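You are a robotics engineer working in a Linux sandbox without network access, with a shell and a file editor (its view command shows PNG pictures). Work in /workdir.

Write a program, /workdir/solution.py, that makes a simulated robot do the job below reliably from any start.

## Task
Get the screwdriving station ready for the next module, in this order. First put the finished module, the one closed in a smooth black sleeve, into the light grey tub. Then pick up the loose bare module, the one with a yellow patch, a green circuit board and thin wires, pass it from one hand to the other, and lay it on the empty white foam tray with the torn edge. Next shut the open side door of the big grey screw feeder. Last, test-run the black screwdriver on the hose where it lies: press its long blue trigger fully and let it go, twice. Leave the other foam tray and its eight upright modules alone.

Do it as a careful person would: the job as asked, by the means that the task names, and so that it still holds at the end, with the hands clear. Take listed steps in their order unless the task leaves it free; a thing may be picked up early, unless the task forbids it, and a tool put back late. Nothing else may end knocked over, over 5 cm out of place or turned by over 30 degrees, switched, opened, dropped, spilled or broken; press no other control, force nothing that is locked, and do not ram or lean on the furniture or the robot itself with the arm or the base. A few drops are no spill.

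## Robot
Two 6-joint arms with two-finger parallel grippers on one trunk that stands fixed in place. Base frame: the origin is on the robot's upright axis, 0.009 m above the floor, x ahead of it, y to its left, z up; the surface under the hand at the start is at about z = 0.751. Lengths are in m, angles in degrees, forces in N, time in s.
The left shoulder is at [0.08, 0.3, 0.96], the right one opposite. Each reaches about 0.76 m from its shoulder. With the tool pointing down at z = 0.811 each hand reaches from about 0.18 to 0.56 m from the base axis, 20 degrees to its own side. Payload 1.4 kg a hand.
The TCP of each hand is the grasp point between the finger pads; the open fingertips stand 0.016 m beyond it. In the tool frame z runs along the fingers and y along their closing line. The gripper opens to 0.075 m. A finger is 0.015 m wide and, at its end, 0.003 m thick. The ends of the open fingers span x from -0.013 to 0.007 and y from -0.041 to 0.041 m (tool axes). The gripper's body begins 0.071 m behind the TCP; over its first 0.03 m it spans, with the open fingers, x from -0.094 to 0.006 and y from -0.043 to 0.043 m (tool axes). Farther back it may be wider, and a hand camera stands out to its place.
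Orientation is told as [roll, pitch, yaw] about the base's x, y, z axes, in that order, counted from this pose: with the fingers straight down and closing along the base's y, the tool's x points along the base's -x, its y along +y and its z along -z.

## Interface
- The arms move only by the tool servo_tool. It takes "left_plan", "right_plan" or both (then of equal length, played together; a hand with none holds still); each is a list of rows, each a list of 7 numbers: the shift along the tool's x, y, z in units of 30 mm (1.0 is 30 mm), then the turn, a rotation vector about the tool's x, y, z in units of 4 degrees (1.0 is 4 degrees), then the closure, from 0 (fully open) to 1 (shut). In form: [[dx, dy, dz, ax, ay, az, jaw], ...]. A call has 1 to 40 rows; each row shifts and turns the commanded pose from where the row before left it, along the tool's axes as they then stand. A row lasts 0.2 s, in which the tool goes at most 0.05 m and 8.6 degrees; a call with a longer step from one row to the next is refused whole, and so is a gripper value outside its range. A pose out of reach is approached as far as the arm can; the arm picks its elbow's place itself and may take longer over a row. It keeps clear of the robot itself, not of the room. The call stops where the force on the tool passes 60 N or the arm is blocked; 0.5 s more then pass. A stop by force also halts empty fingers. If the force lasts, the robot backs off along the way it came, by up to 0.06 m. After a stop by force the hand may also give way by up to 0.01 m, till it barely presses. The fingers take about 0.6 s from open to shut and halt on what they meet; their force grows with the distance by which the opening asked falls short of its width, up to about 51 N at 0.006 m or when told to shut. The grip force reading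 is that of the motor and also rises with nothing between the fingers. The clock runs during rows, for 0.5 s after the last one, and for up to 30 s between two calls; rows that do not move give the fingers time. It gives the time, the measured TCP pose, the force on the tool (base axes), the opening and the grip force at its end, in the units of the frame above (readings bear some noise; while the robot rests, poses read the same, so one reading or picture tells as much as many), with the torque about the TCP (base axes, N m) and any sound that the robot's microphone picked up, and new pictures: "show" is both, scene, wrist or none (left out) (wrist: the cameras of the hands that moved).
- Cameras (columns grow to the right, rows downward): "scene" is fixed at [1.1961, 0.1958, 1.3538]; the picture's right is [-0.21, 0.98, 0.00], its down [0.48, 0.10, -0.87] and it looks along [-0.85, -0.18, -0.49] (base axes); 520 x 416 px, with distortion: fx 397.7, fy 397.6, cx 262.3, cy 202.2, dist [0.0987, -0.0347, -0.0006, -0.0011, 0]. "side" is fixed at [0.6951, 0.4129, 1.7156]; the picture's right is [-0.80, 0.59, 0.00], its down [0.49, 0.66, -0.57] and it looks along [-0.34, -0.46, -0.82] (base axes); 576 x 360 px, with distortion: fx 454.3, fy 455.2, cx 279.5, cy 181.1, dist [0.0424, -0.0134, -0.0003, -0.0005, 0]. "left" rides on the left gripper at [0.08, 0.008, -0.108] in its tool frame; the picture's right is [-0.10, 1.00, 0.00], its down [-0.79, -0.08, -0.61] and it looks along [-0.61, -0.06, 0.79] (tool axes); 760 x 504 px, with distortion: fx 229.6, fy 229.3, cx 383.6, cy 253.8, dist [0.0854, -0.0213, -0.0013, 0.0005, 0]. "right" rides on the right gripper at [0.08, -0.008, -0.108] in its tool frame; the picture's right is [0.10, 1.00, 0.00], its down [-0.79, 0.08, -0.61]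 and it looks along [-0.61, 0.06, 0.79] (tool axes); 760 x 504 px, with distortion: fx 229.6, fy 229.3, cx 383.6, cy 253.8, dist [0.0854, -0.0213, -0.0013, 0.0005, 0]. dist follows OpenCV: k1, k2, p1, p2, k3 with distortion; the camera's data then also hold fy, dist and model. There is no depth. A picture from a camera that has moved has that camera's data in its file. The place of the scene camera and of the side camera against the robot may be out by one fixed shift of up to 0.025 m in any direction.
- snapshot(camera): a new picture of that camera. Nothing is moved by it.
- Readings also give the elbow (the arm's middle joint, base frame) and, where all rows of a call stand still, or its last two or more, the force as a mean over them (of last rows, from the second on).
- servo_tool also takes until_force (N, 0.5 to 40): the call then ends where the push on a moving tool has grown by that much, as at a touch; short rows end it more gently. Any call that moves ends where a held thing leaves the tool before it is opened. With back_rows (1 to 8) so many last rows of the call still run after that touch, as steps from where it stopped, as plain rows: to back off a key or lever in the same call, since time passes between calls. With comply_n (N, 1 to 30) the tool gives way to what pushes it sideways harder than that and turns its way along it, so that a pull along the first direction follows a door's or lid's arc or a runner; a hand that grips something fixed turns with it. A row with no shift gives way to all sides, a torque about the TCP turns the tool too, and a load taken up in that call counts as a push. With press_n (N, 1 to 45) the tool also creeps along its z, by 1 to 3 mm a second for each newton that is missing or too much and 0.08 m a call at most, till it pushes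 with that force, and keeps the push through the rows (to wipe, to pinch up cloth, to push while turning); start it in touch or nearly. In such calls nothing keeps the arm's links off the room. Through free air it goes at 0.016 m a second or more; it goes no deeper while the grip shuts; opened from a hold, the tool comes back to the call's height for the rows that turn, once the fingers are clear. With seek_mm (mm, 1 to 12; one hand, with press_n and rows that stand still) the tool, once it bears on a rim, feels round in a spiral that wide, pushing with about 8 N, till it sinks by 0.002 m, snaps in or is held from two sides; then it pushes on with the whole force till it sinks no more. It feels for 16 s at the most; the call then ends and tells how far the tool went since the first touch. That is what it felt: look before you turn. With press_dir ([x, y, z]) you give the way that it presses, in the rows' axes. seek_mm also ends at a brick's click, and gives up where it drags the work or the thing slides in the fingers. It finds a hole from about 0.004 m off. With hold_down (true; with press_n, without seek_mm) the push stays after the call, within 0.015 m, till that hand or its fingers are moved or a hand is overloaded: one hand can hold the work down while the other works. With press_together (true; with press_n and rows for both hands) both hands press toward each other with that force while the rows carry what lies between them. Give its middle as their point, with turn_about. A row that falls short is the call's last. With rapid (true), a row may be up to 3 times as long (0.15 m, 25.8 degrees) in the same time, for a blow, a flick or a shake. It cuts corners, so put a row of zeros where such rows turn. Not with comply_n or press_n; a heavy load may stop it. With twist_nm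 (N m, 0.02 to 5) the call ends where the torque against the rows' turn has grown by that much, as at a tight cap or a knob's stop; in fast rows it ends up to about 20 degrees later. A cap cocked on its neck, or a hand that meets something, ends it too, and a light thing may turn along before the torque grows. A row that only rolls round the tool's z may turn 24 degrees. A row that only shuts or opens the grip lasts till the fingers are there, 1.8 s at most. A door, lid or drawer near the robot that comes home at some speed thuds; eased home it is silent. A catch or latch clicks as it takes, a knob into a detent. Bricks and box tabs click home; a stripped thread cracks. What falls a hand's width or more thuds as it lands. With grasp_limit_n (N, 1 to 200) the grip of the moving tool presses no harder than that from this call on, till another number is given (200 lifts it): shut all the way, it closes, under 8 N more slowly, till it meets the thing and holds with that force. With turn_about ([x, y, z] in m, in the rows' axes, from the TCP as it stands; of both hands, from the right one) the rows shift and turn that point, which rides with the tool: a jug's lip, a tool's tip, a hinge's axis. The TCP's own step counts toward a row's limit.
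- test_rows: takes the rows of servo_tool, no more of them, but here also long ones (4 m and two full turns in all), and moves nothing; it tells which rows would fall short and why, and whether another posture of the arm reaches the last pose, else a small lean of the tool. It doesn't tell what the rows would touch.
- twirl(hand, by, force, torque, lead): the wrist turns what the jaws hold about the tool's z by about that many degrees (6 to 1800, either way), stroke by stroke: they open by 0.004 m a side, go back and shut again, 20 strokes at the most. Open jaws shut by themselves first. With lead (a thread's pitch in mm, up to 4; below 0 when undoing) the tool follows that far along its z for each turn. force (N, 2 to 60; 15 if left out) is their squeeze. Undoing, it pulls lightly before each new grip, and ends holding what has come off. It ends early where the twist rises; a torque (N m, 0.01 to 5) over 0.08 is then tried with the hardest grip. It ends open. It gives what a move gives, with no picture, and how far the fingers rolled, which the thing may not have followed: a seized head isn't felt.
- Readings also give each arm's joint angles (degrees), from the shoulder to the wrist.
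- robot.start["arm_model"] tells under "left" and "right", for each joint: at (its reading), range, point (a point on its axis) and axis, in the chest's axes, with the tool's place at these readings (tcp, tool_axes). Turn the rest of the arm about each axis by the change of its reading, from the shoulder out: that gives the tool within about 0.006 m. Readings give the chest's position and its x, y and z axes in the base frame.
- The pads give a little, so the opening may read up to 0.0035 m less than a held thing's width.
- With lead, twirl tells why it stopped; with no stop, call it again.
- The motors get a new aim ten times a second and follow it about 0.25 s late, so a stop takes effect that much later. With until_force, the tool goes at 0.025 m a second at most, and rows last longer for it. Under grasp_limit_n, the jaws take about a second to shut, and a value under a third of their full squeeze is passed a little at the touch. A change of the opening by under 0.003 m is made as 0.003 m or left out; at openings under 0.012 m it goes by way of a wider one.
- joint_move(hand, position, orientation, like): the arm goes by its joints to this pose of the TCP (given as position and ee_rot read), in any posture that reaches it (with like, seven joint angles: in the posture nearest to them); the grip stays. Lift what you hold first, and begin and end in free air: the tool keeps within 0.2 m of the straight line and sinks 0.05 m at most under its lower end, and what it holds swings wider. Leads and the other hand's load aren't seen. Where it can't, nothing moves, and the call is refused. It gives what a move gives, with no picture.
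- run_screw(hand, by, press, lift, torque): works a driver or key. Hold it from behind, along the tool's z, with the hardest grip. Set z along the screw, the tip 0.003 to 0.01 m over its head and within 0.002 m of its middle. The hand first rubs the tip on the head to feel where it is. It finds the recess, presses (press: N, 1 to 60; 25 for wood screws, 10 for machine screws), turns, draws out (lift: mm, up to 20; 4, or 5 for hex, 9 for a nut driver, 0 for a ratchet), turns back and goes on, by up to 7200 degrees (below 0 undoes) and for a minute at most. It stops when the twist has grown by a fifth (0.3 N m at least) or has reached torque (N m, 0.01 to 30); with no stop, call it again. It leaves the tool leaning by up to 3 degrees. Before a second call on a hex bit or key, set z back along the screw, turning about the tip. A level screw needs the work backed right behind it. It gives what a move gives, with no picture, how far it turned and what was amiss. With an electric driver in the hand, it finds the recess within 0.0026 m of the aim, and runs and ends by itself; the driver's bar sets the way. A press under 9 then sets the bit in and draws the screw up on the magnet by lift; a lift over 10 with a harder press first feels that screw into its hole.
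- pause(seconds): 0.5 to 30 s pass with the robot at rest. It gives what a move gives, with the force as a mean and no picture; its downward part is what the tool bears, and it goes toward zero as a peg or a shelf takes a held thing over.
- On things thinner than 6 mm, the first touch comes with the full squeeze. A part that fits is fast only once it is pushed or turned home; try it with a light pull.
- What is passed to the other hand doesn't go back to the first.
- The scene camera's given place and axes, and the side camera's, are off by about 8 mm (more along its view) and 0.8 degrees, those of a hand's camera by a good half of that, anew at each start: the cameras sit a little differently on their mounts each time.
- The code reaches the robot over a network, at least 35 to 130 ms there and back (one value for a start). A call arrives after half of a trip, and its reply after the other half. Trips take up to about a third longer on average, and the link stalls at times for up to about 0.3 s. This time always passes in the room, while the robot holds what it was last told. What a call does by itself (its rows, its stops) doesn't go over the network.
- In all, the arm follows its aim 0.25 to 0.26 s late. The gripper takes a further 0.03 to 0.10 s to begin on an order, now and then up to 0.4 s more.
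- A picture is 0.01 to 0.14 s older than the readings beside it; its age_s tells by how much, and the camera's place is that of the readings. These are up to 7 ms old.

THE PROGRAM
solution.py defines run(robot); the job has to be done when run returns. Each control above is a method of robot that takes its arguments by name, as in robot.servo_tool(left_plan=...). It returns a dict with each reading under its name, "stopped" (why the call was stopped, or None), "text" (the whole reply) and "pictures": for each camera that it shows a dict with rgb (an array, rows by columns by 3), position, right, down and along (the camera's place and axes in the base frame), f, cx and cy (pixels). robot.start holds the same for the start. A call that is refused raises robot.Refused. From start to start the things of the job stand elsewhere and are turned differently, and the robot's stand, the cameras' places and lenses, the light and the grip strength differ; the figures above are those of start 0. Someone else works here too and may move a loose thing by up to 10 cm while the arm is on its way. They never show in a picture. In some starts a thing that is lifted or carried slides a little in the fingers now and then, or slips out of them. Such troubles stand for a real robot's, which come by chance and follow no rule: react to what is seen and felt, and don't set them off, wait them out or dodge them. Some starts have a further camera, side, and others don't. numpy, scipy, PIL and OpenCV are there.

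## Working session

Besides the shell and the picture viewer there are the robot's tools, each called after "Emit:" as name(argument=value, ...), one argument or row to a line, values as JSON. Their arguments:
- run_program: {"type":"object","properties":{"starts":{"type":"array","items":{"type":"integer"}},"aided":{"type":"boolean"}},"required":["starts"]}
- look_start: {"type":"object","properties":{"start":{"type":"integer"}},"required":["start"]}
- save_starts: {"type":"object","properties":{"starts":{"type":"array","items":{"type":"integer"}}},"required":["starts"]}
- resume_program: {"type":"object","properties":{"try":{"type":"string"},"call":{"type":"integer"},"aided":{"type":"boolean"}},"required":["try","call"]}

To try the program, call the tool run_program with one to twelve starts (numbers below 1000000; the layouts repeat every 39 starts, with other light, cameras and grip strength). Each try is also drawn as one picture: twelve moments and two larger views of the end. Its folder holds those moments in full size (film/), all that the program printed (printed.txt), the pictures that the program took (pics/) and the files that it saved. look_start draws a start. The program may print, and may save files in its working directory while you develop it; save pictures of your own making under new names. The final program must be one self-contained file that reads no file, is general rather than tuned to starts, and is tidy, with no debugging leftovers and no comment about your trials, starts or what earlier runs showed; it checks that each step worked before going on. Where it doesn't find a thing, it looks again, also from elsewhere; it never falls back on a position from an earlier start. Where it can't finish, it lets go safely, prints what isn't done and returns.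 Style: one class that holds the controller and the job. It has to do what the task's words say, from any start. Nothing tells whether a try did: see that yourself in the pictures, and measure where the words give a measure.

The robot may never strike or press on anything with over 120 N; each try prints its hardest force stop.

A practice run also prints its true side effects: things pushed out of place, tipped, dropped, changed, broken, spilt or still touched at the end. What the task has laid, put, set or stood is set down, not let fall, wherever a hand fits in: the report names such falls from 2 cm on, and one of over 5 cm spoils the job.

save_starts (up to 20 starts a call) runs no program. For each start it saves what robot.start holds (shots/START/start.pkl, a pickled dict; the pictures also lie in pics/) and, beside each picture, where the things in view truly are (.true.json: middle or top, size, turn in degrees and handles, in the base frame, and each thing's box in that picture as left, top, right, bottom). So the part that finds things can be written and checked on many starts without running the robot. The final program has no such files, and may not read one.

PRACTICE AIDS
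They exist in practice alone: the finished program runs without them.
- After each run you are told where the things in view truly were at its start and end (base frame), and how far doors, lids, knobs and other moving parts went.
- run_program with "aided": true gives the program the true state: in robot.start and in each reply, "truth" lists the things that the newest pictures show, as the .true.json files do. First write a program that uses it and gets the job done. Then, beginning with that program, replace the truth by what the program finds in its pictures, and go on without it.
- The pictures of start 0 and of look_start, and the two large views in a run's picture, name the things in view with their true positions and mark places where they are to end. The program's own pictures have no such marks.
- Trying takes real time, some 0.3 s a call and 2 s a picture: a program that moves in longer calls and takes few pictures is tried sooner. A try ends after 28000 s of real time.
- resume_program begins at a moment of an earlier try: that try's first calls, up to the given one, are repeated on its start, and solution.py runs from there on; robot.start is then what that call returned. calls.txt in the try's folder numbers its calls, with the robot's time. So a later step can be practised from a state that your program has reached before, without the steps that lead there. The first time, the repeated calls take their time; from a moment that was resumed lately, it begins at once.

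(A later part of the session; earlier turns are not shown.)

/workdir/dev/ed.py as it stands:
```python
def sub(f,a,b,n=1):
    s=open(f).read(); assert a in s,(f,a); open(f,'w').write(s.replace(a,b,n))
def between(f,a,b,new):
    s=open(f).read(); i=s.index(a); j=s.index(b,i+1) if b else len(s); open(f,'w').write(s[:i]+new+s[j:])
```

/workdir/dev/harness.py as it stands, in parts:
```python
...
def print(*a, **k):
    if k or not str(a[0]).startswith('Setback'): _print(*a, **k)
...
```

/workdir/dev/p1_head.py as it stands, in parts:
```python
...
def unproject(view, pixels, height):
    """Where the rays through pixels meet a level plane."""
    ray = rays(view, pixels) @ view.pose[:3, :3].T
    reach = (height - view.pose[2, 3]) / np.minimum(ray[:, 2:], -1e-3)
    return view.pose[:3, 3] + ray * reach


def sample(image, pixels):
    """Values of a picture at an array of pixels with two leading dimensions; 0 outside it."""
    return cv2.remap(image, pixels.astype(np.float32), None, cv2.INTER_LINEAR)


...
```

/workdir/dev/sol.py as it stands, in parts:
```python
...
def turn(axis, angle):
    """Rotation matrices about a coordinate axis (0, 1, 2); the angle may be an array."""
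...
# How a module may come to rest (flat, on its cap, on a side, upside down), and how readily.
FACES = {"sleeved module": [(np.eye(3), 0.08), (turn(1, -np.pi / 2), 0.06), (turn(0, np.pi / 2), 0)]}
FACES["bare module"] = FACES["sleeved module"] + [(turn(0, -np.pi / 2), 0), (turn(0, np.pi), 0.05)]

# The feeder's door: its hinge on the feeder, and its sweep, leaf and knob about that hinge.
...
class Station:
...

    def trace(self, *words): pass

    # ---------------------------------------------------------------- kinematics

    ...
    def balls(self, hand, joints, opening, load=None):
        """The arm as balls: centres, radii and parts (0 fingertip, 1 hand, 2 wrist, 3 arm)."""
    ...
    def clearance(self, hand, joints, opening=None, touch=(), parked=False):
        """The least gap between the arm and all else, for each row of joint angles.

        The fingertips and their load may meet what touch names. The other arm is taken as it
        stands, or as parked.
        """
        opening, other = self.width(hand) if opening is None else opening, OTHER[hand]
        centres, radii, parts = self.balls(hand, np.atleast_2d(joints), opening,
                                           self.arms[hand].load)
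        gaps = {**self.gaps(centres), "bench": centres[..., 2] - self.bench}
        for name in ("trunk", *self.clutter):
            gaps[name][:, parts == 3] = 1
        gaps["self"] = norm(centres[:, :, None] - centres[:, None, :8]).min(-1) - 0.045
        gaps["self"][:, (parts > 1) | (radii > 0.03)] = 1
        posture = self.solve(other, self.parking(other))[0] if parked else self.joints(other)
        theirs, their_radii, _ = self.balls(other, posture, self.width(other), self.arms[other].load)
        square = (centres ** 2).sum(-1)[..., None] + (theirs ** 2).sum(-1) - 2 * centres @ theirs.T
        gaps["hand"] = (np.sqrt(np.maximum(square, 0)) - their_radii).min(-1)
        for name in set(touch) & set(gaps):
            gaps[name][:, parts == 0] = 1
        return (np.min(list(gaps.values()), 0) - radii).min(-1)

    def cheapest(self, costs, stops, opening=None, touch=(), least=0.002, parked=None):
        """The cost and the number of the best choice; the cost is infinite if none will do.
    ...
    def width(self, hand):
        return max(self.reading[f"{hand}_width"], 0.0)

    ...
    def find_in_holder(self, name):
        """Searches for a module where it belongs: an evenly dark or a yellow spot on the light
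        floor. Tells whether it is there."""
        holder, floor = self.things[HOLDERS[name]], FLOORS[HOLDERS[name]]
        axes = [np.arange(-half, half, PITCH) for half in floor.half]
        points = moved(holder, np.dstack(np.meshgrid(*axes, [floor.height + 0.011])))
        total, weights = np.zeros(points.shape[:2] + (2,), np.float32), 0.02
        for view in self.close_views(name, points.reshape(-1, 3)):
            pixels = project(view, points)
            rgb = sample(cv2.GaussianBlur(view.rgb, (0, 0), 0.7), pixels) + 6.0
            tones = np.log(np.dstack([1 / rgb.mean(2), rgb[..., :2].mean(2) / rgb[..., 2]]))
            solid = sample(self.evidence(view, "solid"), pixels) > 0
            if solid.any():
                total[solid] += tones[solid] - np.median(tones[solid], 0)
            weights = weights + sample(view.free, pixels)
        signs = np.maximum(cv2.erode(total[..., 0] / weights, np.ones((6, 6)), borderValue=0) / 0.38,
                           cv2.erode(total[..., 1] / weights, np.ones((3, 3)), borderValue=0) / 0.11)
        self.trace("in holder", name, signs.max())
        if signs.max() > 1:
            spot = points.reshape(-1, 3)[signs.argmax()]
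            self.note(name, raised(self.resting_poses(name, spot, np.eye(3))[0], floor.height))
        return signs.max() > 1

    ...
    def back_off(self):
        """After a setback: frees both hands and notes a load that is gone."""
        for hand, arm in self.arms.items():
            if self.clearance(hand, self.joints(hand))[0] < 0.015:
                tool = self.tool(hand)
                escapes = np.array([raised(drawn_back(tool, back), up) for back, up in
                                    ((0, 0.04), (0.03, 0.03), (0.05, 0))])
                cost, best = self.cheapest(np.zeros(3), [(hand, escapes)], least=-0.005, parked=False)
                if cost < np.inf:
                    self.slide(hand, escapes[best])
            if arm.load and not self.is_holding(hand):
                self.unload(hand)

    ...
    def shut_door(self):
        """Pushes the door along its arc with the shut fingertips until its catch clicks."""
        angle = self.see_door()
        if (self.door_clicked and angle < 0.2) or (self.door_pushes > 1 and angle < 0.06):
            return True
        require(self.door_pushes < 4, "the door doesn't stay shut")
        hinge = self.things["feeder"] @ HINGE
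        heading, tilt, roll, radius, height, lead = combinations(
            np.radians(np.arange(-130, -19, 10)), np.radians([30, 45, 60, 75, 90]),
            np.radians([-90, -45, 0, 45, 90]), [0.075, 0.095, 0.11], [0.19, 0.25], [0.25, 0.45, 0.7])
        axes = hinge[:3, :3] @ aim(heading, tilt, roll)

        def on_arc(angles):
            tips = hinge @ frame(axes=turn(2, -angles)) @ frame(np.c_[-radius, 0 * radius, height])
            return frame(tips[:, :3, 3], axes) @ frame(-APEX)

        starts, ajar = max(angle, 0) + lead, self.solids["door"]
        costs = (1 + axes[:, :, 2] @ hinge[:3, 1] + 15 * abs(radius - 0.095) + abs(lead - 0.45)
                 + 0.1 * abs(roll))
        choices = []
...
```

```bash
cd /workdir/dev && cat p3_cal.py
```

```text
    # ---------------------------------------------------------------- pictures and calibration

    def take_view(self, hand):
        """A picture of the hand's camera, with masks of what isn't robot and of the bare mat."""
        picture = self.robot.snapshot(camera=hand)["pictures"][hand]
        view = SimpleNamespace(
            hand=hand, rgb=np.asarray(picture["rgb"])[..., :3], joints=self.read_joints(hand),
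            width=self.width(hand), focal=np.array([picture["f"], picture.get("fy", picture["f"])]),
            centre=np.array([picture["cx"], picture["cy"]]),
            dist=np.array(picture.get("dist", np.zeros(5)), float), evidence=None)
        view.pose = self.camera_poses(hand, view.joints, self.arms[hand].errors)
        height, width = view.rgb.shape[:2]
        coarse = np.dstack(np.meshgrid(np.arange(1.5, width, 4), np.arange(1.5, height, 4)))
        directions = rays(view, coarse) @ view.pose[:3, :3].T
        free = np.ones(len(directions), bool)
        for which in SIDE:
            centres, radii, _ = self.balls(which, self.joints(which), self.width(which))
            offsets, radii = centres - view.pose[:3, 3], radii + 0.006
            ahead = norm(offsets) > radii + 0.01
            limit = np.sqrt(norm(offsets[ahead]) ** 2 - radii[ahead] ** 2)
            free &= (directions @ offsets[ahead].T < limit).all(1)
        free = free.reshape(coarse.shape[:2]).astype(np.uint8)
        view.free = cv2.resize(cv2.morphologyEx(free, cv2.MORPH_OPEN, np.ones((3, 3))),
                               (width, height), interpolation=cv2.INTER_NEAREST)
        red, green, blue = cv2.split(cv2.GaussianBlur(view.rgb.astype(np.float32), (0, 0), 1.5))
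        view.mat = view.free & (green > 1.17 * red) & (green > 0.97 * blue) & (green > 22)
        self.views.append(view)
        return view

    def stand(self, hand, errors):
        """How the arm's base truly stands against its given place."""
        base = self.arms[hand].base
        return frame(base) @ from_vector(errors[18:]) @ frame(-base)

    def camera_poses(self, hand, joints, errors):
        tool = self.links(hand, joints + self.joint_error(hand, joints, errors))[3]
        return self.stand(hand, errors) @ tool @ self.arms[hand].mount @ from_vector(errors[12:18])

    def from_above(self, view, image, height=0.0):
        """A view's picture, or one derived from it, laid on the grid at a height over the bench."""
        level = np.full(GRID.shape[:2], self.bench + height)
        return sample(image, project(view, np.dstack([GRID, level])))

    def map_texture(self, view):
        """Lays the mat's mottling, as one view shows it, on the grid."""
        shade = cv2.GaussianBlur(view.rgb @ np.float32([0, 1, 0.3]), (0, 0), 0.8)
        inner = cv2.erode(view.mat, np.ones((7, 7))).astype(np.float32)
        shade, inner = cv2.split(self.from_above(view, np.dstack([np.log(shade + 5), inner])))
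        steep = norm(GRID - view.pose[:2, 3]) < 2.6 * (view.pose[2, 3] - self.bench)
        view.covered = (inner > 0.99) & steep
        mask = view.covered.astype(np.float32)
        grain = masked_blur(shade, mask, 1) - masked_blur(shade, mask, 4)
        strength = np.sqrt(masked_blur(grain ** 2, mask, 4) + 0.008 ** 2)
        view.texture = np.rint(24 * mask * np.clip(grain / strength, -5, 5)).astype(np.int8)
        view.mapped_from = inverse(view.pose) @ frame(UP * self.bench)

    @staticmethod
    def match_textures(first, second, reach):
        """Rays of two views that meet on the same spot of the mat, or None."""
        half = 14
        rim = half + reach
        shared = cv2.blur((first.covered & second.covered).astype(np.float32), (2 * half,) * 2)
        stride = int(np.clip(np.sqrt((shared > 0.75).sum() / 90), 7, 20))
        pairs, (source, target) = [], np.float32([first.texture, second.texture])
        for v, u in np.argwhere(shared[rim:-rim:stride, rim:-rim:stride] > 0.75) * stride + rim:
            patch = source[v - half:v + half + 1, u - half:u + half + 1]
            window = target[v - rim:v + rim + 1, u - rim:u + rim + 1]
            best, place = peak(cv2.matchTemplate(window, patch, cv2.TM_CCORR_NORMED))
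            if best > 0.38 and place is not None:
                pairs.append([(u, v), (u, v) + place - reach])
        if len(pairs) < 9:
            return None
        pairs = np.array(pairs)
        _, agreed = cv2.findHomography(pairs[:, 0], pairs[:, 1], cv2.RANSAC, 1.0)
        if agreed is None or agreed.sum() < max(9, 0.3 * len(pairs)):
            return None
        spots = np.pad(GRID[0, 0] + PITCH * pairs[agreed[:, 0] > 0], ((0, 0), (0, 0), (0, 1)))
        return moved(first.mapped_from, spots[:, 0]), moved(second.mapped_from, spots[:, 1])

    def link_view(self, index, reach, count):
        """Matches a view with those of each hand that overlap it most."""
        view = self.views[index]
        overlap = [(view.covered[::4, ::4] & other.covered[::4, ::4]).sum() for other in self.views]
        for hand in SIDE:
            others = [k for k in np.argsort(overlap)[::-1]
                      if k != index and self.views[k].hand == hand]
            for other in others[:count]:
                if (other, index) not in self.matches:
                    match = self.match_textures(view, self.views[other], reach)
                    if match:
                        self.matches[index, other] = match

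    def find_fingertips(self, hand):
        """Where the open fingertips lie in the hand's pictures: the edges that all share."""
        views = [view for view in self.views if view.hand == hand]
        edges = []
        for view in views:
            shade = np.log(cv2.GaussianBlur(view.rgb.astype(np.float32), (0, 0), 0.8) + 10)
            slope = cv2.Sobel(shade, -1, 1, 0) ** 2 + cv2.Sobel(shade, -1, 0, 1) ** 2
            edges.append(np.sqrt(slope.sum(2)))
        edges = np.sqrt(np.percentile(edges, 35, axis=0)).astype(np.float32)
        own = SimpleNamespace(**{**vars(views[0]), "pose": self.arms[hand].mount})
        outline = np.vstack([np.linspace(a, b, int(norm(b - a) / 0.0008) + 1)
                             for a, b in zip(FINGER_OUTLINE, FINGER_OUTLINE[1:])])
        shifts = np.stack(combinations(np.arange(-30, 31), np.arange(-30, 31))[::-1], -1)
        tips, pixels = [], []
        for side in (-1, 1):
            mirror, pad = np.array([1, side, 1]), np.array([0, own.width / 2, 0])
            along = sample(edges, shifts[:, None] + project(own, (outline + pad) * mirror))
            _, place = peak(along.mean(1).reshape(61, 61))
            if place is None:
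                return
            tips.append((FINGERTIP + pad) * mirror)
            pixels.append(project(own, tips[-1]) + place - 30)
        self.arms[hand].fingertips = np.array(tips), rays(own, pixels)

    def arm_misfit(self, hand, views, errors):
        """How far an arm's views, readings and fingertips are from what its errors would give."""
        arm, joints = self.arms[hand], np.array([view.joints for view in views])
        model = self.camera_poses(hand, joints, errors)
        poses = np.array([view.pose for view in views])
        twist = Rotation.from_matrix(poses[:, :3, :3] @ np.swapaxes(model[:, :3, :3], 1, 2))
        to_camera = inverse(arm.mount @ from_vector(errors[12:18]))
        drift = (model @ to_camera - self.links(hand, joints)[3])[:, :3, 3].mean(0)
        misfit = [np.c_[poses[:, :3, 3] - model[:, :3, 3], twist.as_rotvec()].ravel(), 0.4 * drift]
        if arm.fingertips:
            tips = moved(to_camera, arm.fingertips[0])
            misfit.append((tips / norm(tips)[:, None] - arm.fingertips[1]).ravel())
        return np.concatenate(misfit)

    def mat_spots(self, view, view_rays):
        """Where rays meet the mat, and how that changes with the view's pose and the height."""
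        ray = view_rays @ view.pose[:3, :3].T
        ray = ray * (self.bench - view.pose[2, 3]) / ray[:, 2:]
        shift = np.zeros((len(ray), 2, 3))
        shift[:, :, :2], shift[:, :, 2] = np.eye(2), -ray[:, :2] / ray[:, 2:]
        slopes = np.concatenate([shift, np.cross(ray[:, None], shift)], 2)
        return view.pose[:2, 3] + ray[:, :2], slopes, -shift[:, :, 2:]

    def adjust(self, slack, rounds):
        """Fits the views' poses, both arms' errors and the bench's height to all matches."""
        count = 6 * len(self.views)
        usual = np.radians([0] * 7 + [0.7, 0.2, 0.7, 0.4] + [0] * 11 + [-1, 0])
        spread = np.r_[np.radians([0.7, 1, 1, 3.5, 3, 3, 0.1, 0.5, 0.5, 0.5, 0.4, 0.1]),
                       np.repeat([0.004, 0.008, 0.012, 0.008], 3)]
        for step in range(rounds):
            terms = [([count + 48], np.ones((1, 1)), np.array([self.bench - 0.76]), 0.02)]
            for (i, j), (first, second) in self.matches.items():
                spot_i, slope_i, lift_i = self.mat_spots(self.views[i], first)
                spot_j, slope_j, lift_j = self.mat_spots(self.views[j], second)
                miss = spot_i - spot_j
                doubt = 0.0015 * np.hypot(1, norm(miss) / max(slack * 0.6 ** step, 0.001))
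                slopes = np.concatenate([slope_i, -slope_j, lift_i - lift_j], 2).reshape(-1, 13)
                columns = np.r_[6 * i:6 * i + 6, 6 * j:6 * j + 6, count + 48]
                terms.append((columns, slopes, miss.ravel(), np.repeat(doubt, 2)))
            for number, (hand, arm) in enumerate(self.arms.items()):
                own = np.arange(24) + count + 24 * number
                terms.append((own, np.eye(24), arm.errors - usual, spread))
                indices = [k for k, view in enumerate(self.views) if view.hand == hand]
                views = [self.views[k] for k in indices]
                misfit = self.arm_misfit(hand, views, arm.errors)
                slopes = [(self.arm_misfit(hand, views, arm.errors + nudge) - misfit) / 1e-5
                          for nudge in 1e-5 * np.eye(24)]
                doubt = np.full(len(misfit), 0.002)
                doubt[:6 * len(views)] = np.tile([0.0007] * 3 + [0.002] * 3, len(views))
                columns = np.r_[(6 * np.array(indices)[:, None] + np.arange(6)).ravel(), own]
                slopes = np.c_[np.eye(len(misfit), 6 * len(views)), np.transpose(slopes)]
                terms.append((columns, slopes, misfit, doubt * np.hypot(1, misfit / doubt / 4)))
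            normal, pull = np.zeros((count + 49,) * 2), np.zeros(count + 49)
            for columns, slopes, misfit, doubt in terms:
                weighted = slopes.T / doubt ** 2
                normal[np.ix_(columns, columns)] += weighted @ slopes
                pull[columns] -= weighted @ misfit
            change = np.linalg.solve(normal, pull)
            for view, nudge in zip(self.views, from_vector(change[:count].reshape(-1, 6))):
                view.pose = frame(view.pose[:3, 3] + nudge[:3, 3], (nudge @ view.pose)[:3, :3])
            for (hand, arm), nudge in zip(self.arms.items(), change[count:-1].reshape(2, 24)):
                arm.errors = arm.errors + nudge
                arm.stand = self.stand(hand, arm.errors)
            self.bench += change[-1]

    def calibrate(self):
        """Looks over the bench from postures close to the trunk and calibrates on what is seen."""
        postures = {  # place of the tool (x, y, z), then heading, tilt and roll in degrees
            "right": [(0.29, -0.30, 0.97, 20, 5, 20), (0.31, -0.17, 1.04, 35, 20, -35),
                      (0.30, -0.10, 0.92, 20, 5, 0), (0.34, -0.04, 1.00, 60, 10, 30),
                      (0.36, 0.05, 0.93, 35, 10, 40), (0.30, 0.10, 1.00, 75, 20, -35),
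                      (0.31, 0.02, 0.91, 45, 0, -10)],
            "left": [(0.29, 0.30, 0.97, 0, 5, 20), (0.28, 0.40, 1.04, 20, 20, -10),
                     (0.36, 0.28, 0.91, -35, 15, 45), (0.34, 0.20, 1.06, -20, 25, 0),
                     (0.30, 0.14, 0.90, -10, 5, -55), (0.36, 0.08, 1.00, -55, 15, 35),
                     (0.30, 0.00, 1.02, -40, 15, -10)]}
        for hand in SIDE:
            self.get_in_step(hand)
            self.slide(hand, self.parking(hand, 0), 0.15)
        for hand, stops in postures.items():
            for stop in stops:
                self.go(hand, frame(stop[:3], aim(*np.radians(stop[3:]))))
                self.take_view(hand)
            self.go(hand, self.parking(hand, 0))
            self.find_fingertips(hand)
        for reach in (26, 12, 4):
            self.matches = {}
            for view in self.views:
                self.map_texture(view)
            for index in range(len(self.views)):
                self.link_view(index, reach, 5)
            self.adjust(reach * PITCH / 2, 8)

    def look(self, hand):
        """Takes a picture, finds its pose on the mat and corrects the arm by it."""
        arm, view = self.arms[hand], self.take_view(hand)
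        self.map_texture(view)
        self.link_view(len(self.views) - 1, 6, 3)
        self.adjust(0.004, 4)
        model = self.camera_poses(hand, view.joints, arm.errors)
        camera = arm.mount @ from_vector(arm.errors[12:18])
        arm.rest_error = camera @ inverse(model) @ view.pose @ inverse(camera)
        return view
```

```bash
cd /workdir/dev && cat offall.sh harness.py x3.py x6.py rev.py; grep -n "trace" p?_*.py | wc -l; awk 'length>100 {print FILENAME": "FNR": "length}' p?_*.py
```

```text
export OMP_NUM_THREADS=1 OPENBLAS_NUM_THREADS=1; (timeout 560 python3 off.py $1 $3 > /tmp/o1 2>&1 &  timeout 560 python3 off.py $2 $3 > /tmp/o0 2>&1; wait); grep -h -E "Setback|Not done|Error" /tmp/o0 /tmp/o1 | cut -c1-400; cat /tmp/o? | wc -l


# ======== dev harness
import pickle, time, traceback
def say(*a):
    with np.printoptions(precision=4, suppress=True, linewidth=200):
        print(*a, file=open('say.txt', 'a'))
_print = print
def print(*a, **k):
    if k or not str(a[0]).startswith('Setback'): _print(*a, **k)
class Rec:
    def __init__(s, robot):
        s.r = robot; s.start = robot.start; s.Refused = robot.Refused; s.log = []; s.add('start', {}, robot.start)
    def add(s, name, kw, r):
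        r = dict(r)
        if r.get('pictures'):
            r['pictures'] = {k: {a: (cv2.imencode('.png', b[:, :, ::-1])[1] if a == 'rgb' else b) for a, b in p.items()} for k, p in r['pictures'].items()}
        st = [f.name for f in traceback.extract_stack()[:-2] if f.name not in ('<module>',)]
        s.log.append((name, r, kw, st[-7:]))
    def __getattr__(s, name):
        def call(**kw):
            try: r = getattr(s.r, name)(**kw)
            except s.Refused as e:
                say('REFUSED', name, e); s.add(name, kw, {'refused': str(e)}); raise
            s.add(name, kw, r); return r
        return call
def run(robot):
    rec = Rec(robot); st = Station(rec); t = time.process_time()
    try: main(st, rec)
    finally:
        pickle.dump(rec.log, open('log.pkl', 'wb'))
        pickle.dump(dict(arms=st.arms, bench=st.bench, things=st.things, solids=st.solids, moved_at=st.moved_at, matches=st.matches, views=[{k: (np.packbits(x) if k in ('free', 'mat') else x) for k, x in vars(v).items() if not (isinstance(x, (np.ndarray, dict)) and k not in ('free', 'mat') and (isinstance(x, dict) or x.size > 1000))} for v in st.views]), open('state.pkl', 'wb'))
def main(st, rec):
    def trace(*a):
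        if a[0] != 'cand' or a[-1] > .8: say('  ', *a)
    st.trace = trace
    def wrap(name):
        f = getattr(st, name)
        def g(*a, **k):
            say(f'[{len(rec.log) - 1} v{len(st.views)} t{st.reading["clock"]:.0f}]', name, *[x for x in a if isinstance(x, str)])
            try: return f(*a, **k)
            except RuntimeError as e:
                if not hasattr(e, 'said'): say('  !!', e, st.reading['stopped']); e.said = 1
                raise
        setattr(st, name, g)
    for n in 'locate pick lay_down nudge_toward hand_over shut_door test_screwdriver finish'.split(): wrap(n)
    st.work()
def main(st, rec):
    # fault injection: the fingers let go once, unknown to the controller
    import os
    mode = int(os.getcwd().split('start')[-1]) // 39 % 6 if 'start' in os.getcwd() else 0
    want = [('sleeved module', None, 'travel', 1), ('bare module', True, 'travel', 1), ('bare module', False, 'travel', 1),
            ('bare module', True, 'pick', 1), ('bare module', True, 'travel', 0), ('bare module', False, 'travel', 2)][mode]
    say('  !! fault mode', mode, want)
    done = []
    def servo_tool(**kw):
        hand = 'left' if 'left_plan' in kw else 'right'; load = st.arms[hand].load; rows = kw[hand + '_plan']
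        names = [f.name for f in traceback.extract_stack()]
        if not done and load and load.name == want[0] and want[1] in (None, load.width < .01) and want[2] in names and len(rows) > 4:
            done.append(1); n = len(rows); k = max(int(n * (.75 if want[3] == 2 else .5)) - 1, 1)
            rows = [list(r) for r in rows] + [[0] * 6 + [1] for _ in range(min(5, 40 - n))]
            if want[3]:
                for r in rows[k:k + 3]: r[6] = 1 - (load.width + .012) / .075
            else:
                rows[k][6] = 1 - .0035 / .075
            kw[hand + '_plan'] = rows; say('  !! FAULT at', len(rec.log), k, n)
        return rec.__getattr__('servo_tool')(**kw)
    rec.servo_tool = servo_tool
    def trace(*a):
        if a[0] != 'cand' or a[-1] > .8: say('  ', *a)
    st.trace = trace
    def wrap(name):
        f = getattr(st, name)
        def g(*a, **k):
            say(f'[{len(rec.log) - 1} v{len(st.views)} t{st.reading["clock"]:.0f}]', name, *[x for x in a if isinstance(x, str)])
            try: return f(*a, **k)
            except RuntimeError as e:
                if not hasattr(e, 'said'): say('  !!', e, st.reading['stopped']); e.said = 1
                raise
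        setattr(st, name, g)
    for n in 'locate pick lay_down nudge_toward hand_over shut_door test_screwdriver finish'.split(): wrap(n)
    st.work()
from rl import *
import re
for d in sys.argv[1:]:
  for D in sorted(glob.glob(f'/workdir/runs/{d}')):
    if not os.path.exists(D+'/log.pkl'): continue
    L=pickle.load(open(D+'/log.pkl','rb'));print('==',os.path.basename(D));last='';ev=[];vals={}
    for l in open(D+'/say.txt'):
        if l[0]=='[': last=l.split(']')[0][1:]
        if '!!' in l or 'REFUSED' in l or 'nudge' in l: ev.append(f'{last}:{l.strip()[:110]}')
        m=re.match(r'\s+(confirm \w+|in holder \w+|holding|in hand|door|grip) (?:module |left |right )?([-\d.]+)(?: ([-\d.]+))?',l)
        if m: vals.setdefault(m[1].replace('confirm ','c.').replace('in holder ','h.')[:7],[]).append(('%.0f'%(float(m[2])*1000) if m[1]=='grip' else '%.2g'%float(m[2]))+('/%.0f'%float(m[3]) if m[1][0]=='c' else '/%.2f'%float(l.split()[4]) if m[1]=='door' else ''))
    print('  ','; '.join(k+' '+','.join(v[:8]) for k,v in vals.items()))
    for e in ev[:12]: print('  ',e)
    T={};o=[]
    for i,(n,r,kw,st) in enumerate(L):
        st=[s for s in st if s not in('g','call','send','follow','persist','work','main','run','go','go_alone')];tag=f'{i}:'+'>'.join(st[-3:])
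        if n in('servo_tool','joint_move') and 'refused' not in r:
            h=kw.get('hand') or ('left' if 'left_plan' in kw else 'right')
            heard=[l[7:] for l in r['text'].splitlines() if l.startswith('heard')]
            if r['stopped'] or 'out of reach' in r['text']: o.append(f"{tag} {h[0]} STOP {str(r['stopped'])[:50]}")
            elif norm(r[h+'_force'])>16 and 'press' not in st: o.append(f"{tag} {h[0]} F{norm(r[h+'_force']):.0f}")
            if heard and not('press' in st and 'test_screwdriver' in st): o.append(f'{tag} {heard}')
        for k,t in tr(r).items():
            if k in T and 'module' not in k and 'door' not in k and not any(w in k for w in ('trigger','crumb','screw tube','direction sw','hose')) and norm(np.subtract(t['centre'],T[k]))>.0025: o.append(f"{tag} {k} moved {norm(np.subtract(t['centre'],T[k]))*1000:.0f}");T[k]=t['centre']
            T.setdefault(k,t['centre'])
    print('  ',' | '.join(o[:14]))
10
p1_head.py: 276: 101
p2_arm.py: 184: 101
p4_see.py: 239: 101
p4_see.py: 240: 101
p4_see.py: 348: 125
p4_see.py: 388: 149
p5_job.py: 257: 110
p5_job.py: 317: 102
p5_job.py: 390: 101
p5_job.py: 412: 146
p5_job.py: 448: 109
```

```bash
cd /workdir/dev && cat ed.py && python3 - <<'EOF'
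from ed import *
sub('p1_head.py','''FACES = {"sleeved module": [(np.eye(3), 0.08), (turn(1, -np.pi / 2), 0.06), (turn(0, np.pi / 2), 0)]}
''','''FACES = {"sleeved module": [(np.eye(3), 0.08), (turn(1, -np.pi / 2), 0.06),
                            (turn(0, np.pi / 2), 0)]}
''')
sub('p2_arm.py','''        theirs, their_radii, _ = self.balls(other, posture, self.width(other), self.arms[other].load)
''','''        theirs, their_radii, _ = self.balls(other, posture, self.width(other),
                                            self.arms[other].load)
''')
sub('p4_see.py','''        signs = np.maximum(cv2.erode(total[..., 0] / weights, np.ones((6, 6)), borderValue=0) / 0.38,
                           cv2.erode(total[..., 1] / weights, np.ones((3, 3)), borderValue=0) / 0.11)
''','''        dark = cv2.erode(total[..., 0] / weights, np.ones((6, 6)), borderValue=0)
        yellow = cv2.erode(total[..., 1] / weights, np.ones((3, 3)), borderValue=0)
        signs = np.maximum(dark / 0.38, yellow / 0.11)
''')
sub('p5_job.py','''                cost, best = self.cheapest(np.zeros(3), [(hand, escapes)], least=-0.005, parked=False)
''','''                cost, best = self.cheapest(np.zeros(3), [(hand, escapes)], least=-0.005,
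                                           parked=False)
''')
sub('p5_job.py','''            np.radians([-90, -45, 0, 45, 90]), [0.075, 0.095, 0.11], [0.19, 0.25], [0.25, 0.45, 0.7])
''','''            np.radians([-90, -45, 0, 45, 90]), [0.075, 0.095, 0.11], [0.19, 0.25],
            [0.25, 0.45, 0.7])
''')
EOF
cat > mk.sh <<'EOF'
#!/bin/bash
# mk.sh experiment.py : builds ../solution.py with harness ; mk.sh : builds final
cd /workdir/dev
cat p?_*.py > sol.py
python3 - <<'PY'
import re
s = open('sol.py').read()
s = s.replace("    def trace(self, *words): pass\n\n", "")
s = re.sub(r"^ *self\.trace\(.*\n", "", s, flags=re.M)
open('final.py', 'w').write(s)
PY
if [ -n "$1" ]; then cat sol.py harness.py $1 > ../solution.py; else cp final.py ../solution.py; fi
python3 -m py_compile ../solution.py
EOF
./mk.sh && grep -c trace ../solution.py; awk 'length>100 {print FNR": "length}' ../solution.py; wc -l ../solution.py
python3 - <<'EOF'
import ast,re,collections
s=open('/workdir/solution.py').read();t=ast.parse(s)
# unused module-level names / methods / attributes
names=collections.Counter(re.findall(r'[A-Za-z_]\w*',s))
for n in ast.walk(t):
    if isinstance(n,ast.FunctionDef):
        if names[n.name]<2: print('unused fn',n.name)
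        loads={x.id for x in ast.walk(n) if isinstance(x,ast.Name) and isinstance(x.ctx,ast.Load)}
        st={x.id for x in ast.walk(n) if isinstance(x,ast.Name) and isinstance(x.ctx,ast.Store)}|{a.arg for a in n.args.args}
        u=st-loads-{'_','self'}
        if u: print(n.name,'unused locals',u)
        if n.args.args and n.args.args[0].arg=='self' and 'self' not in loads: print(n.name,'no self')
for n in t.body:
    if isinstance(n,ast.Assign):
        for x in ast.walk(n.targets[0]):
            if isinstance(x,ast.Name) and names[x.id]<2: print('unused const',x.id)
attrs=collections.defaultdict(lambda:[0,0])
for n in ast.walk(t):
    if isinstance(n,ast.Attribute): attrs[n.attr][isinstance(n.ctx,ast.Load)]+=1
print([a for a,(s_,l) in attrs.items() if s_ and not l])
called={n.attr for n in ast.walk(t) if isinstance(n,ast.Attribute)}|{n.id for n in ast.walk(t) if isinstance(n,ast.Name)}
print([n.name for n in ast.walk(t) if isinstance(n,ast.FunctionDef) and n.name not in called])
EOF
```

```text
def sub(f,a,b,n=1):
    s=open(f).read(); assert a in s,(f,a); open(f,'w').write(s.replace(a,b,n))
def between(f,a,b,new):
    s=open(f).read(); i=s.index(a); j=s.index(b,i+1) if b else len(s); open(f,'w').write(s[:i]+new+s[j:])
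0
1814 ../solution.py
unused fn unproject
unused fn __init__
[]
['unproject', 'run', '__init__']
```

```bash
cd /workdir/dev && time bash offall.sh 0 1 0; tail -3 /tmp/o0 | cut -c1-300
```

```text
78
36 L31/20 drop/19(0) R34/1 drop/1(336) R2/48 L34/65 drop/55(10) d:L 0.38 [-70  90   0] 0.095 0.25 0.45 t:R 1.31 [20  0 90] z56 3s 
37 L31/30 drop/29(1) L2/48 R34/65 drop/55(17) d:L 0.7 [-80  90 -90] 0.095 0.19 0.45 t:R 1.6 [20  2 90] z57 1s 
38 L31/19 drop/20(1) L2/48 R34/65 drop/55(4) d:L 0.31 [-70  90   0] 0.095 0.25 0.45 t:R 1.57 [20  0 90] z57 1s 
real	1m19.227s
user	2m31.389s
sys	0m2.659s
```

```bash
cd /workdir/dev && grep -l unproject *.py; python3 - <<'EOF'
from ed import *
between('p1_head.py','def unproject(','def sample(','')
EOF
./mk.sh x6.py && echo built
```

```text
final.py
p1_head.py
sol.py
built
```

Emit:
run_program(
  starts=[432,471,510,563,601,633],
  aided=true,
)

```text
start 432: the program ran to its end; ended at 417 s after 176 calls; force stops 0; side effects: none; picture: runs/034_start432/film.png
truly, at the start (base frame, m): sleeved module middle [0.356, -0.103, 0.775], turned -61.0 degrees; pass tub middle [0.373, 0.246, 0.784], turned 95.0 degrees; electronics module middle [0.447, 0.105, 0.775], turned 139.0 degrees; torn foam tray middle [0.685, 0.033, 0.774], turned 93.0 degrees; separator door middle [0.628, -0.204, 0.981], turned to 40.0 degrees (shut 0.0, open 110.0); screwdriver trigger middle [0.441, -0.266, 0.809], turned to -0.0 degrees (shut 0.0, open 3.0); screwdriver direction switch middle [0.391, -0.301, 0.806], slid to -0.004 (shut -0.004, open 0.004); auto-feed screwdriver middle [0.483, -0.216, 0.788], turned -141.0 degrees; clear screw tube middle [0.502, -0.263, 0.829]; screwdriver hose bundle middle [0.514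, -0.384, 0.774]; round sticker middle [0.591, 0.173, 0.767], turned -21.0 degrees; tape strip middle [0.543, 0.11, 0.767], turned -92.0 degrees; feeder power switch middle [0.581, -0.384, 1.081], turned to 24.0 degrees (shut -24.0, open 24.0); vibration dial middle [0.608, -0.313, 1.075], turned to 0.0 degrees (shut -110.0, open 110.0); screw feeder middle [0.713, -0.361, 0.917], turned -175.0 degrees; counter reset button middle [0.649, -0.372, 1.068], slid to -0.0 (shut 0.0, open 0.002)
truly, at the end (base frame, m): sleeved module middle [0.373, 0.245, 0.779], turned 1.0 degrees; pass tub middle [0.373, 0.246, 0.784], turned 95.0 degrees; electronics module middle [0.63, 0.047, 0.789], turned -46.0 degrees; torn foam tray middle [0.685, 0.033, 0.774], turned 93.0 degrees; separator door middle [0.618, -0.246, 0.981], turned to -0.0 degrees (shut 0.0, open 110.0); screwdriver trigger middle [0.441, -0.266, 0.809], turned to -0.0 degrees (shut 0.0, open 3.0); screwdriver direction switch middle [0.391, -0.301, 0.806], slid to -0.004 (shut -0.004, open 0.004); screwdriver hose bundle middle [0.514, -0.384, 0.774]; clear screw tube middle [0.502, -0.263, 0.83]; feeder power switch middle [0.581, -0.384, 1.081], turned to 24.0 degrees (shut -24.0, open 24.0); auto-feed screwdriver middle [0.483, -0.216, 0.788], turned -141.0 degrees; module holder middle [0.532, 0.684, 0.783], turned -88.0 degrees; vibration dial middle [0.608, -0.313, 1.075], turned to -0.0 degrees (shut -110.0, open 110.0)
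truly, parts that move: separator door turns from 0 (shut) to 110 (open) degrees: 40 at the start, -0 to 40 on the way, -0 at the end; screwdriver trigger turns from 0 (shut) to 3 (open) degrees: -0 at the start, -0 to 3.4 on the way, -0 at the end; screwdriver direction switch slides from -4 (shut) to 4 (open) mm: -4 at the start, -4 to -4 on the way, -4 at the end; feeder power switch turns from -24 (shut) to 24 (open) degrees: 24 at the start, 24 to 24 on the way, 24 at the end; vibration dial turns from -110 (shut) to 110 (open) degrees: 0 at the start, 0 to 0 on the way, -0 at the end; counter reset button slides from 0 (shut) to 2 (open) mm: -0 at the start, -0 to -0 on the way, -0 at the end; manual feed button slides from 0 (shut) to 2 (open) mm: -0 at the start, -0 to -0 on the way, -0 at the end; change bit button slides from 0 (shut) to 2 (open) mm: -0 at the start, -0 to -0 on the way, -0 at the end
The job is done.

start 471: the program ran to its end; ended at 353 s after 173 calls; force stops 0; side effects: none; picture: runs/034_start471/film.png
truly, at the start (base frame, m): sleeved module middle [0.356, -0.103, 0.775], turned -61.0 degrees; pass tub middle [0.373, 0.246, 0.784], turned 95.0 degrees; electronics module middle [0.447, 0.105, 0.775], turned 139.0 degrees; torn foam tray middle [0.685, 0.033, 0.774], turned 93.0 degrees; separator door middle [0.628, -0.204, 0.981], turned to 40.0 degrees (shut 0.0, open 110.0); screwdriver trigger middle [0.441, -0.266, 0.809], turned to -0.0 degrees (shut 0.0, open 3.0); screwdriver direction switch middle [0.391, -0.301, 0.806], slid to -0.004 (shut -0.004, open 0.004); auto-feed screwdriver middle [0.483, -0.216, 0.788], turned -141.0 degrees; clear screw tube middle [0.502, -0.263, 0.829];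 screwdriver hose bundle middle [0.514, -0.384, 0.774]; round sticker middle [0.591, 0.173, 0.767], turned -21.0 degrees; tape strip middle [0.543, 0.11, 0.767], turned -92.0 degrees; feeder power switch middle [0.581, -0.384, 1.081], turned to 24.0 degrees (shut -24.0, open 24.0); vibration dial middle [0.608, -0.313, 1.075], turned to 0.0 degrees (shut -110.0, open 110.0); screw feeder middle [0.713, -0.361, 0.917], turned -175.0 degrees; counter reset button middle [0.649, -0.372, 1.068], slid to -0.0 (shut 0.0, open 0.002)
truly, at the end (base frame, m): sleeved module middle [0.372, 0.248, 0.779], turned -11.0 degrees; pass tub middle [0.373, 0.246, 0.784], turned 95.0 degrees; electronics module middle [0.688, 0.036, 0.789], turned -33.0 degrees; torn foam tray middle [0.685, 0.033, 0.774], turned 93.0 degrees; separator door middle [0.618, -0.246, 0.981], turned to 0.0 degrees (shut 0.0, open 110.0); screwdriver trigger middle [0.441, -0.266, 0.809], turned to -0.0 degrees (shut 0.0, open 3.0); screwdriver direction switch middle [0.391, -0.301, 0.806], slid to -0.004 (shut -0.004, open 0.004); screwdriver hose bundle middle [0.514, -0.384, 0.774]; feeder power switch middle [0.581, -0.384, 1.081], turned to 24.0 degrees (shut -24.0, open 24.0); clear screw tube middle [0.502, -0.263, 0.83]; auto-feed screwdriver middle [0.483, -0.216, 0.788], turned -141.0 degrees; module holder middle [0.532, 0.684, 0.783], turned -88.0 degrees; vibration dial middle [0.608, -0.313, 1.075], turned to -0.0 degrees (shut -110.0, open 110.0)
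truly, parts that move: separator door turns from 0 (shut) to 110 (open) degrees: 40 at the start, 0 to 40 on the way, 0 at the end; screwdriver trigger turns from 0 (shut) to 3 (open) degrees: -0 at the start, -0 to 3.4 on the way, -0 at the end; screwdriver direction switch slides from -4 (shut) to 4 (open) mm: -4 at the start, -4 to -4 on the way, -4 at the end; feeder power switch turns from -24 (shut) to 24 (open) degrees: 24 at the start, 24 to 24 on the way, 24 at the end; vibration dial turns from -110 (shut) to 110 (open) degrees: 0 at the start, 0 to 0 on the way, -0 at the end; counter reset button slides from 0 (shut) to 2 (open) mm: -0 at the start, -0 to -0 on the way, -0 at the end; manual feed button slides from 0 (shut) to 2 (open) mm: -0 at the start, -0 to -0 on the way, -0 at the end; change bit button slides from 0 (shut) to 2 (open) mm: -0 at the start, -0 to -0 on the way, -0 at the end
The job is done.

start 510: the program ran to its end; ended at 749 s after 290 calls; force stops 0; side effects: none; picture: runs/034_start510/film.png
truly, at the start (base frame, m): sleeved module middle [0.356, -0.103, 0.775], turned -61.0 degrees; pass tub middle [0.373, 0.246, 0.784], turned 95.0 degrees; electronics module middle [0.447, 0.105, 0.775], turned 139.0 degrees; torn foam tray middle [0.685, 0.033, 0.774], turned 93.0 degrees; separator door middle [0.628, -0.204, 0.981], turned to 40.0 degrees (shut 0.0, open 110.0); screwdriver trigger middle [0.441, -0.266, 0.809], turned to -0.0 degrees (shut 0.0, open 3.0); screwdriver direction switch middle [0.391, -0.301, 0.806], slid to -0.004 (shut -0.004, open 0.004); auto-feed screwdriver middle [0.483, -0.216, 0.788], turned -141.0 degrees; clear screw tube middle [0.502, -0.263, 0.829]; screwdriver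 hose bundle middle [0.514, -0.384, 0.774]; round sticker middle [0.591, 0.173, 0.767], turned -21.0 degrees; tape strip middle [0.543, 0.11, 0.767], turned -92.0 degrees; feeder power switch middle [0.581, -0.384, 1.081], turned to 24.0 degrees (shut -24.0, open 24.0); vibration dial middle [0.608, -0.313, 1.075], turned to 0.0 degrees (shut -110.0, open 110.0); screw feeder middle [0.713, -0.361, 0.917], turned -175.0 degrees; counter reset button middle [0.649, -0.372, 1.068], slid to -0.0 (shut 0.0, open 0.002)
truly, at the end (base frame, m): sleeved module middle [0.376, 0.25, 0.779], turned 10.0 degrees; pass tub middle [0.373, 0.246, 0.784], turned 95.0 degrees; electronics module middle [0.365, -0.037, 0.775], turned -10.0 degrees; torn foam tray middle [0.685, 0.033, 0.774], turned 93.0 degrees; separator door middle [0.628, -0.204, 0.981], turned to 40.0 degrees (shut 0.0, open 110.0); screwdriver trigger middle [0.441, -0.266, 0.809], turned to -0.0 degrees (shut 0.0, open 3.0); screwdriver direction switch middle [0.391, -0.301, 0.806], slid to -0.004 (shut -0.004, open 0.004); screwdriver hose bundle middle [0.514, -0.384, 0.774]; clear screw tube middle [0.502, -0.263, 0.829]; feeder power switch middle [0.581, -0.384, 1.081], turned to 24.0 degrees (shut -24.0, open 24.0); auto-feed screwdriver middle [0.483, -0.216, 0.788], turned -141.0 degrees; module holder middle [0.532, 0.684, 0.783], turned -88.0 degrees; vibration dial middle [0.608, -0.313, 1.075], turned to 0.0 degrees (shut -110.0, open 110.0)
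truly, parts that move: separator door turns from 0 (shut) to 110 (open) degrees: 40 at the start, 40 to 40 on the way, 40 at the end; screwdriver trigger turns from 0 (shut) to 3 (open) degrees: -0 at the start, -0 to -0 on the way, -0 at the end; screwdriver direction switch slides from -4 (shut) to 4 (open) mm: -4 at the start, -4 to -4 on the way, -4 at the end; feeder power switch turns from -24 (shut) to 24 (open) degrees: 24 at the start, 24 to 24 on the way, 24 at the end; vibration dial turns from -110 (shut) to 110 (open) degrees: 0 at the start, 0 to 0 on the way, 0 at the end; counter reset button slides from 0 (shut) to 2 (open) mm: -0 at the start, -0 to -0 on the way, -0 at the end; manual feed button slides from 0 (shut) to 2 (open) mm: -0 at the start, -0 to -0 on the way, -0 at the end; change bit button slides from 0 (shut) to 2 (open) mm: -0 at the start, -0 to -0 on the way, -0 at the end
Not done: pass the bare module over and lay it on the tray; shut the feeder's door; test-run the screwdriver twice

start 563: the program ran to its end; ended at 368 s after 174 calls; force stops 0; side effects: none; picture: runs/034_start563/film.png
truly, at the start (base frame, m): sleeved module middle [0.38, -0.187, 0.771], turned -64.0 degrees; pass tub middle [0.398, -0.013, 0.779], turned 173.0 degrees; electronics module middle [0.289, -0.126, 0.772], turned -165.0 degrees; torn foam tray middle [0.692, 0.001, 0.77], turned -157.0 degrees; separator door middle [0.652, -0.296, 0.977], turned to 47.0 degrees (shut 0.0, open 110.0); screwdriver trigger middle [0.457, -0.355, 0.806], turned to -0.0 degrees (shut 0.0, open 3.0); screwdriver direction switch middle [0.406, -0.388, 0.803], slid to -0.004 (shut -0.004, open 0.004); auto-feed screwdriver middle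 [0.502, -0.307, 0.785], turned -144.0 degrees; clear screw tube middle [0.519, -0.355, 0.826]; screwdriver hose bundle middle [0.52, -0.46, 0.77]; vibration dial middle [0.622, -0.41, 1.071], turned to 0.0 degrees (shut -110.0, open 110.0); feeder power switch middle [0.592, -0.479, 1.078], turned to 24.0 degrees (shut -24.0, open 24.0); round sticker middle [0.627, 0.077, 0.763], turned -24.0 degrees; screw feeder middle [0.724, -0.463, 0.913], turned -177.0 degrees; tape strip middle [0.577, 0.016, 0.763], turned -94.0 degrees; counter reset button middle [0.66, -0.47, 1.065], slid to -0.0 (shut 0.0, open 0.002)
truly, at the end (base frame, m): sleeved module middle [0.397, -0.008, 0.775], turned 89.0 degrees; pass tub middle [0.398, -0.013, 0.779], turned 173.0 degrees; electronics module middle [0.702, -0.003, 0.786], turned -40.0 degrees; torn foam tray middle [0.692, 0.001, 0.77], turned -157.0 degrees; separator door middle [0.635, -0.343, 0.977], turned to -0.0 degrees (shut 0.0, open 110.0); screwdriver trigger middle [0.457, -0.355, 0.806], turned to -0.0 degrees (shut 0.0, open 3.0); screwdriver direction switch middle [0.406, -0.388, 0.803], slid to -0.004 (shut -0.004, open 0.004); clear screw tube middle [0.519, -0.355, 0.826]; auto-feed screwdriver middle [0.502, -0.307, 0.785], turned -144.0 degrees; screwdriver hose bundle middle [0.52, -0.46, 0.77]; feeder power switch middle [0.592, -0.479, 1.078], turned to 24.0 degrees (shut -24.0, open 24.0); vibration dial middle [0.622, -0.41, 1.071], turned to -0.0 degrees (shut -110.0, open 110.0)
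truly, parts that move: separator door turns from 0 (shut) to 110 (open) degrees: 47 at the start, -0 to 47 on the way, -0 at the end; screwdriver trigger turns from 0 (shut) to 3 (open) degrees: -0 at the start, -0 to 3.4 on the way, -0 at the end; screwdriver direction switch slides from -4 (shut) to 4 (open) mm: -4 at the start, -4 to -4 on the way, -4 at the end; vibration dial turns from -110 (shut) to 110 (open) degrees: 0 at the start, 0 to 0 on the way, -0 at the end; feeder power switch turns from -24 (shut) to 24 (open) degrees: 24 at the start, 24 to 24 on the way, 24 at the end; counter reset button slides from 0 (shut) to 2 (open) mm: -0 at the start, -0 to -0 on the way, -0 at the end; manual feed button slides from 0 (shut) to 2 (open) mm: -0 at the start, -0 to -0 on the way, -0 at the end; change bit button slides from 0 (shut) to 2 (open) mm: -0 at the start, -0 to -0 on the way, -0 at the end
The job is done.

start 601: the program ran to its end; ended at 313 s after 156 calls; force stops 0; side effects: none; picture: runs/034_start601/film.png
truly, at the start (base frame, m): sleeved module middle [0.352, -0.131, 0.766], turned -63.0 degrees; pass tub middle [0.538, 0.168, 0.773], turned -10.0 degrees; electronics module middle [0.351, 0.083, 0.766], turned 116.0 degrees; torn foam tray middle [0.758, -0.078, 0.764], turned 113.0 degrees; separator door middle [0.621, -0.24, 0.971], turned to 40.0 degrees (shut 0.0, open 110.0); screwdriver trigger middle [0.433, -0.297, 0.8], turned to -0.0 degrees (shut 0.0, open 3.0); screwdriver direction switch middle [0.382, -0.331, 0.797], slid to -0.004 (shut -0.004, open 0.004); auto-feed screwdriver middle [0.476, -0.248, 0.779], turned -143.0 degrees; clear screw tube middle [0.494, -0.295, 0.82];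 screwdriver hose bundle middle [0.507, -0.419, 0.765]; round sticker middle [0.595, 0.138, 0.757], turned -23.0 degrees; tape strip middle [0.545, 0.077, 0.757], turned -93.0 degrees; feeder power switch middle [0.569, -0.418, 1.072], turned to 24.0 degrees (shut -24.0, open 24.0); vibration dial middle [0.599, -0.349, 1.065], turned to 0.0 degrees (shut -110.0, open 110.0); counter reset button middle [0.638, -0.408, 1.059], slid to -0.0 (shut 0.0, open 0.002); screw feeder middle [0.702, -0.399, 0.907], turned -176.0 degrees
truly, at the end (base frame, m): sleeved module middle [0.537, 0.166, 0.77], turned 71.0 degrees; pass tub middle [0.538, 0.168, 0.773], turned -10.0 degrees; electronics module middle [0.753, -0.086, 0.78], turned -3.0 degrees; torn foam tray middle [0.758, -0.078, 0.764], turned 113.0 degrees; separator door middle [0.61, -0.282, 0.971], turned to 0.0 degrees (shut 0.0, open 110.0); screwdriver trigger middle [0.433, -0.297, 0.8], turned to -0.0 degrees (shut 0.0, open 3.0); screwdriver direction switch middle [0.382, -0.331, 0.797], slid to -0.004 (shut -0.004, open 0.004); screwdriver hose bundle middle [0.507, -0.419, 0.765]; clear screw tube middle [0.494, -0.295, 0.82]; feeder power switch middle [0.569, -0.418, 1.072], turned to 24.0 degrees (shut -24.0, open 24.0); auto-feed screwdriver middle [0.476, -0.248, 0.779], turned -143.0 degrees; vibration dial middle [0.599, -0.349, 1.065], turned to -0.0 degrees (shut -110.0, open 110.0); module holder middle [0.55, 0.65, 0.772], turned -90.0 degrees; counter reset button middle [0.638, -0.408, 1.059], slid to -0.0 (shut 0.0, open 0.002)
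truly, parts that move: separator door turns from 0 (shut) to 110 (open) degrees: 40 at the start, 0 to 40 on the way, 0 at the end; screwdriver trigger turns from 0 (shut) to 3 (open) degrees: -0 at the start, -0 to 3.4 on the way, -0 at the end; screwdriver direction switch slides from -4 (shut) to 4 (open) mm: -4 at the start, -4 to -4 on the way, -4 at the end; feeder power switch turns from -24 (shut) to 24 (open) degrees: 24 at the start, 24 to 24 on the way, 24 at the end; vibration dial turns from -110 (shut) to 110 (open) degrees: 0 at the start, 0 to 0 on the way, -0 at the end; counter reset button slides from 0 (shut) to 2 (open) mm: -0 at the start, -0 to -0 on the way, -0 at the end; manual feed button slides from 0 (shut) to 2 (open) mm: -0 at the start, -0 to -0 on the way, -0 at the end; change bit button slides from 0 (shut) to 2 (open) mm: -0 at the start, -0 to -0 on the way, -0 at the end
The job is done.

start 633: the program ran to its end; ended at 457 s after 206 calls; force stops 0; side effects: none; picture: runs/034_start633/film.png
truly, at the start (base frame, m): sleeved module middle [0.353, -0.14, 0.774], turned -60.0 degrees; pass tub middle [0.498, 0.175, 0.784], turned 14.0 degrees; electronics module middle [0.257, 0.082, 0.775], turned 125.0 degrees; torn foam tray middle [0.669, 0.0, 0.773], turned 36.0 degrees; separator door middle [0.628, -0.237, 0.98], turned to 40.0 degrees (shut 0.0, open 110.0); screwdriver trigger middle [0.442, -0.303, 0.808], turned to -0.0 degrees (shut 0.0, open 3.0); screwdriver direction switch middle [0.392, -0.339, 0.806], slid to -0.004 (shut -0.004, open 0.004); auto-feed screwdriver middle [0.483, -0.252, 0.788], turned -140.0 degrees; clear screw tube middle [0.503, -0.298, 0.829]; round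 sticker middle [0.584, 0.14, 0.766], turned -20.0 degrees; screwdriver hose bundle middle [0.544, -0.422, 0.773]; tape strip middle [0.537, 0.076, 0.766], turned -91.0 degrees; feeder power switch middle [0.584, -0.418, 1.081], turned to 24.0 degrees (shut -24.0, open 24.0); vibration dial middle [0.61, -0.347, 1.074], turned to 0.0 degrees (shut -110.0, open 110.0); module holder middle [0.516, 0.648, 0.78], turned -87.0 degrees; screw feeder middle [0.715, -0.393, 0.916], turned -174.0 degrees
truly, at the end (base frame, m): sleeved module middle [0.5, 0.17, 0.778], turned -70.0 degrees; pass tub middle [0.499, 0.175, 0.784], turned 14.0 degrees; electronics module middle [0.67, 0.009, 0.789], turned -8.0 degrees; torn foam tray middle [0.669, 0.0, 0.773], turned 36.0 degrees; separator door middle [0.618, -0.28, 0.98], turned to 0.0 degrees (shut 0.0, open 110.0); screwdriver trigger middle [0.442, -0.303, 0.808], turned to -0.0 degrees (shut 0.0, open 3.0); screwdriver direction switch middle [0.393, -0.339, 0.806], slid to -0.004 (shut -0.004, open 0.004); clear screw tube middle [0.503, -0.298, 0.829]; auto-feed screwdriver middle [0.483, -0.252, 0.788], turned -140.0 degrees; feeder power switch middle [0.584, -0.418, 1.081], turned to 24.0 degrees (shut -24.0, open 24.0); screwdriver hose bundle middle [0.544, -0.422, 0.773]; module holder middle [0.516, 0.648, 0.78], turned -87.0 degrees; vibration dial middle [0.61, -0.347, 1.074], turned to -0.0 degrees (shut -110.0, open 110.0); counter reset button middle [0.652, -0.405, 1.067], slid to -0.0 (shut 0.0, open 0.002)
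truly, parts that move: separator door turns from 0 (shut) to 110 (open) degrees: 40 at the start, 0 to 40 on the way, 0 at the end; screwdriver trigger turns from 0 (shut) to 3 (open) degrees: -0 at the start, -0 to 3.4 on the way, -0 at the end; screwdriver direction switch slides from -4 (shut) to 4 (open) mm: -4 at the start, -4 to -4 on the way, -4 at the end; feeder power switch turns from -24 (shut) to 24 (open) degrees: 24 at the start, 24 to 24 on the way, 24 at the end; vibration dial turns from -110 (shut) to 110 (open) degrees: 0 at the start, 0 to 0 on the way, -0 at the end; counter reset button slides from 0 (shut) to 2 (open) mm: -0 at the start, -0 to -0 on the way, -0 at the end; manual feed button slides from 0 (shut) to 2 (open) mm: -0 at the start, -0 to -0 on the way, -0 at the end; change bit button slides from 0 (shut) to 2 (open) mm: -0 at the start, -0 to -0 on the way, -0 at the end
The job is done.
```

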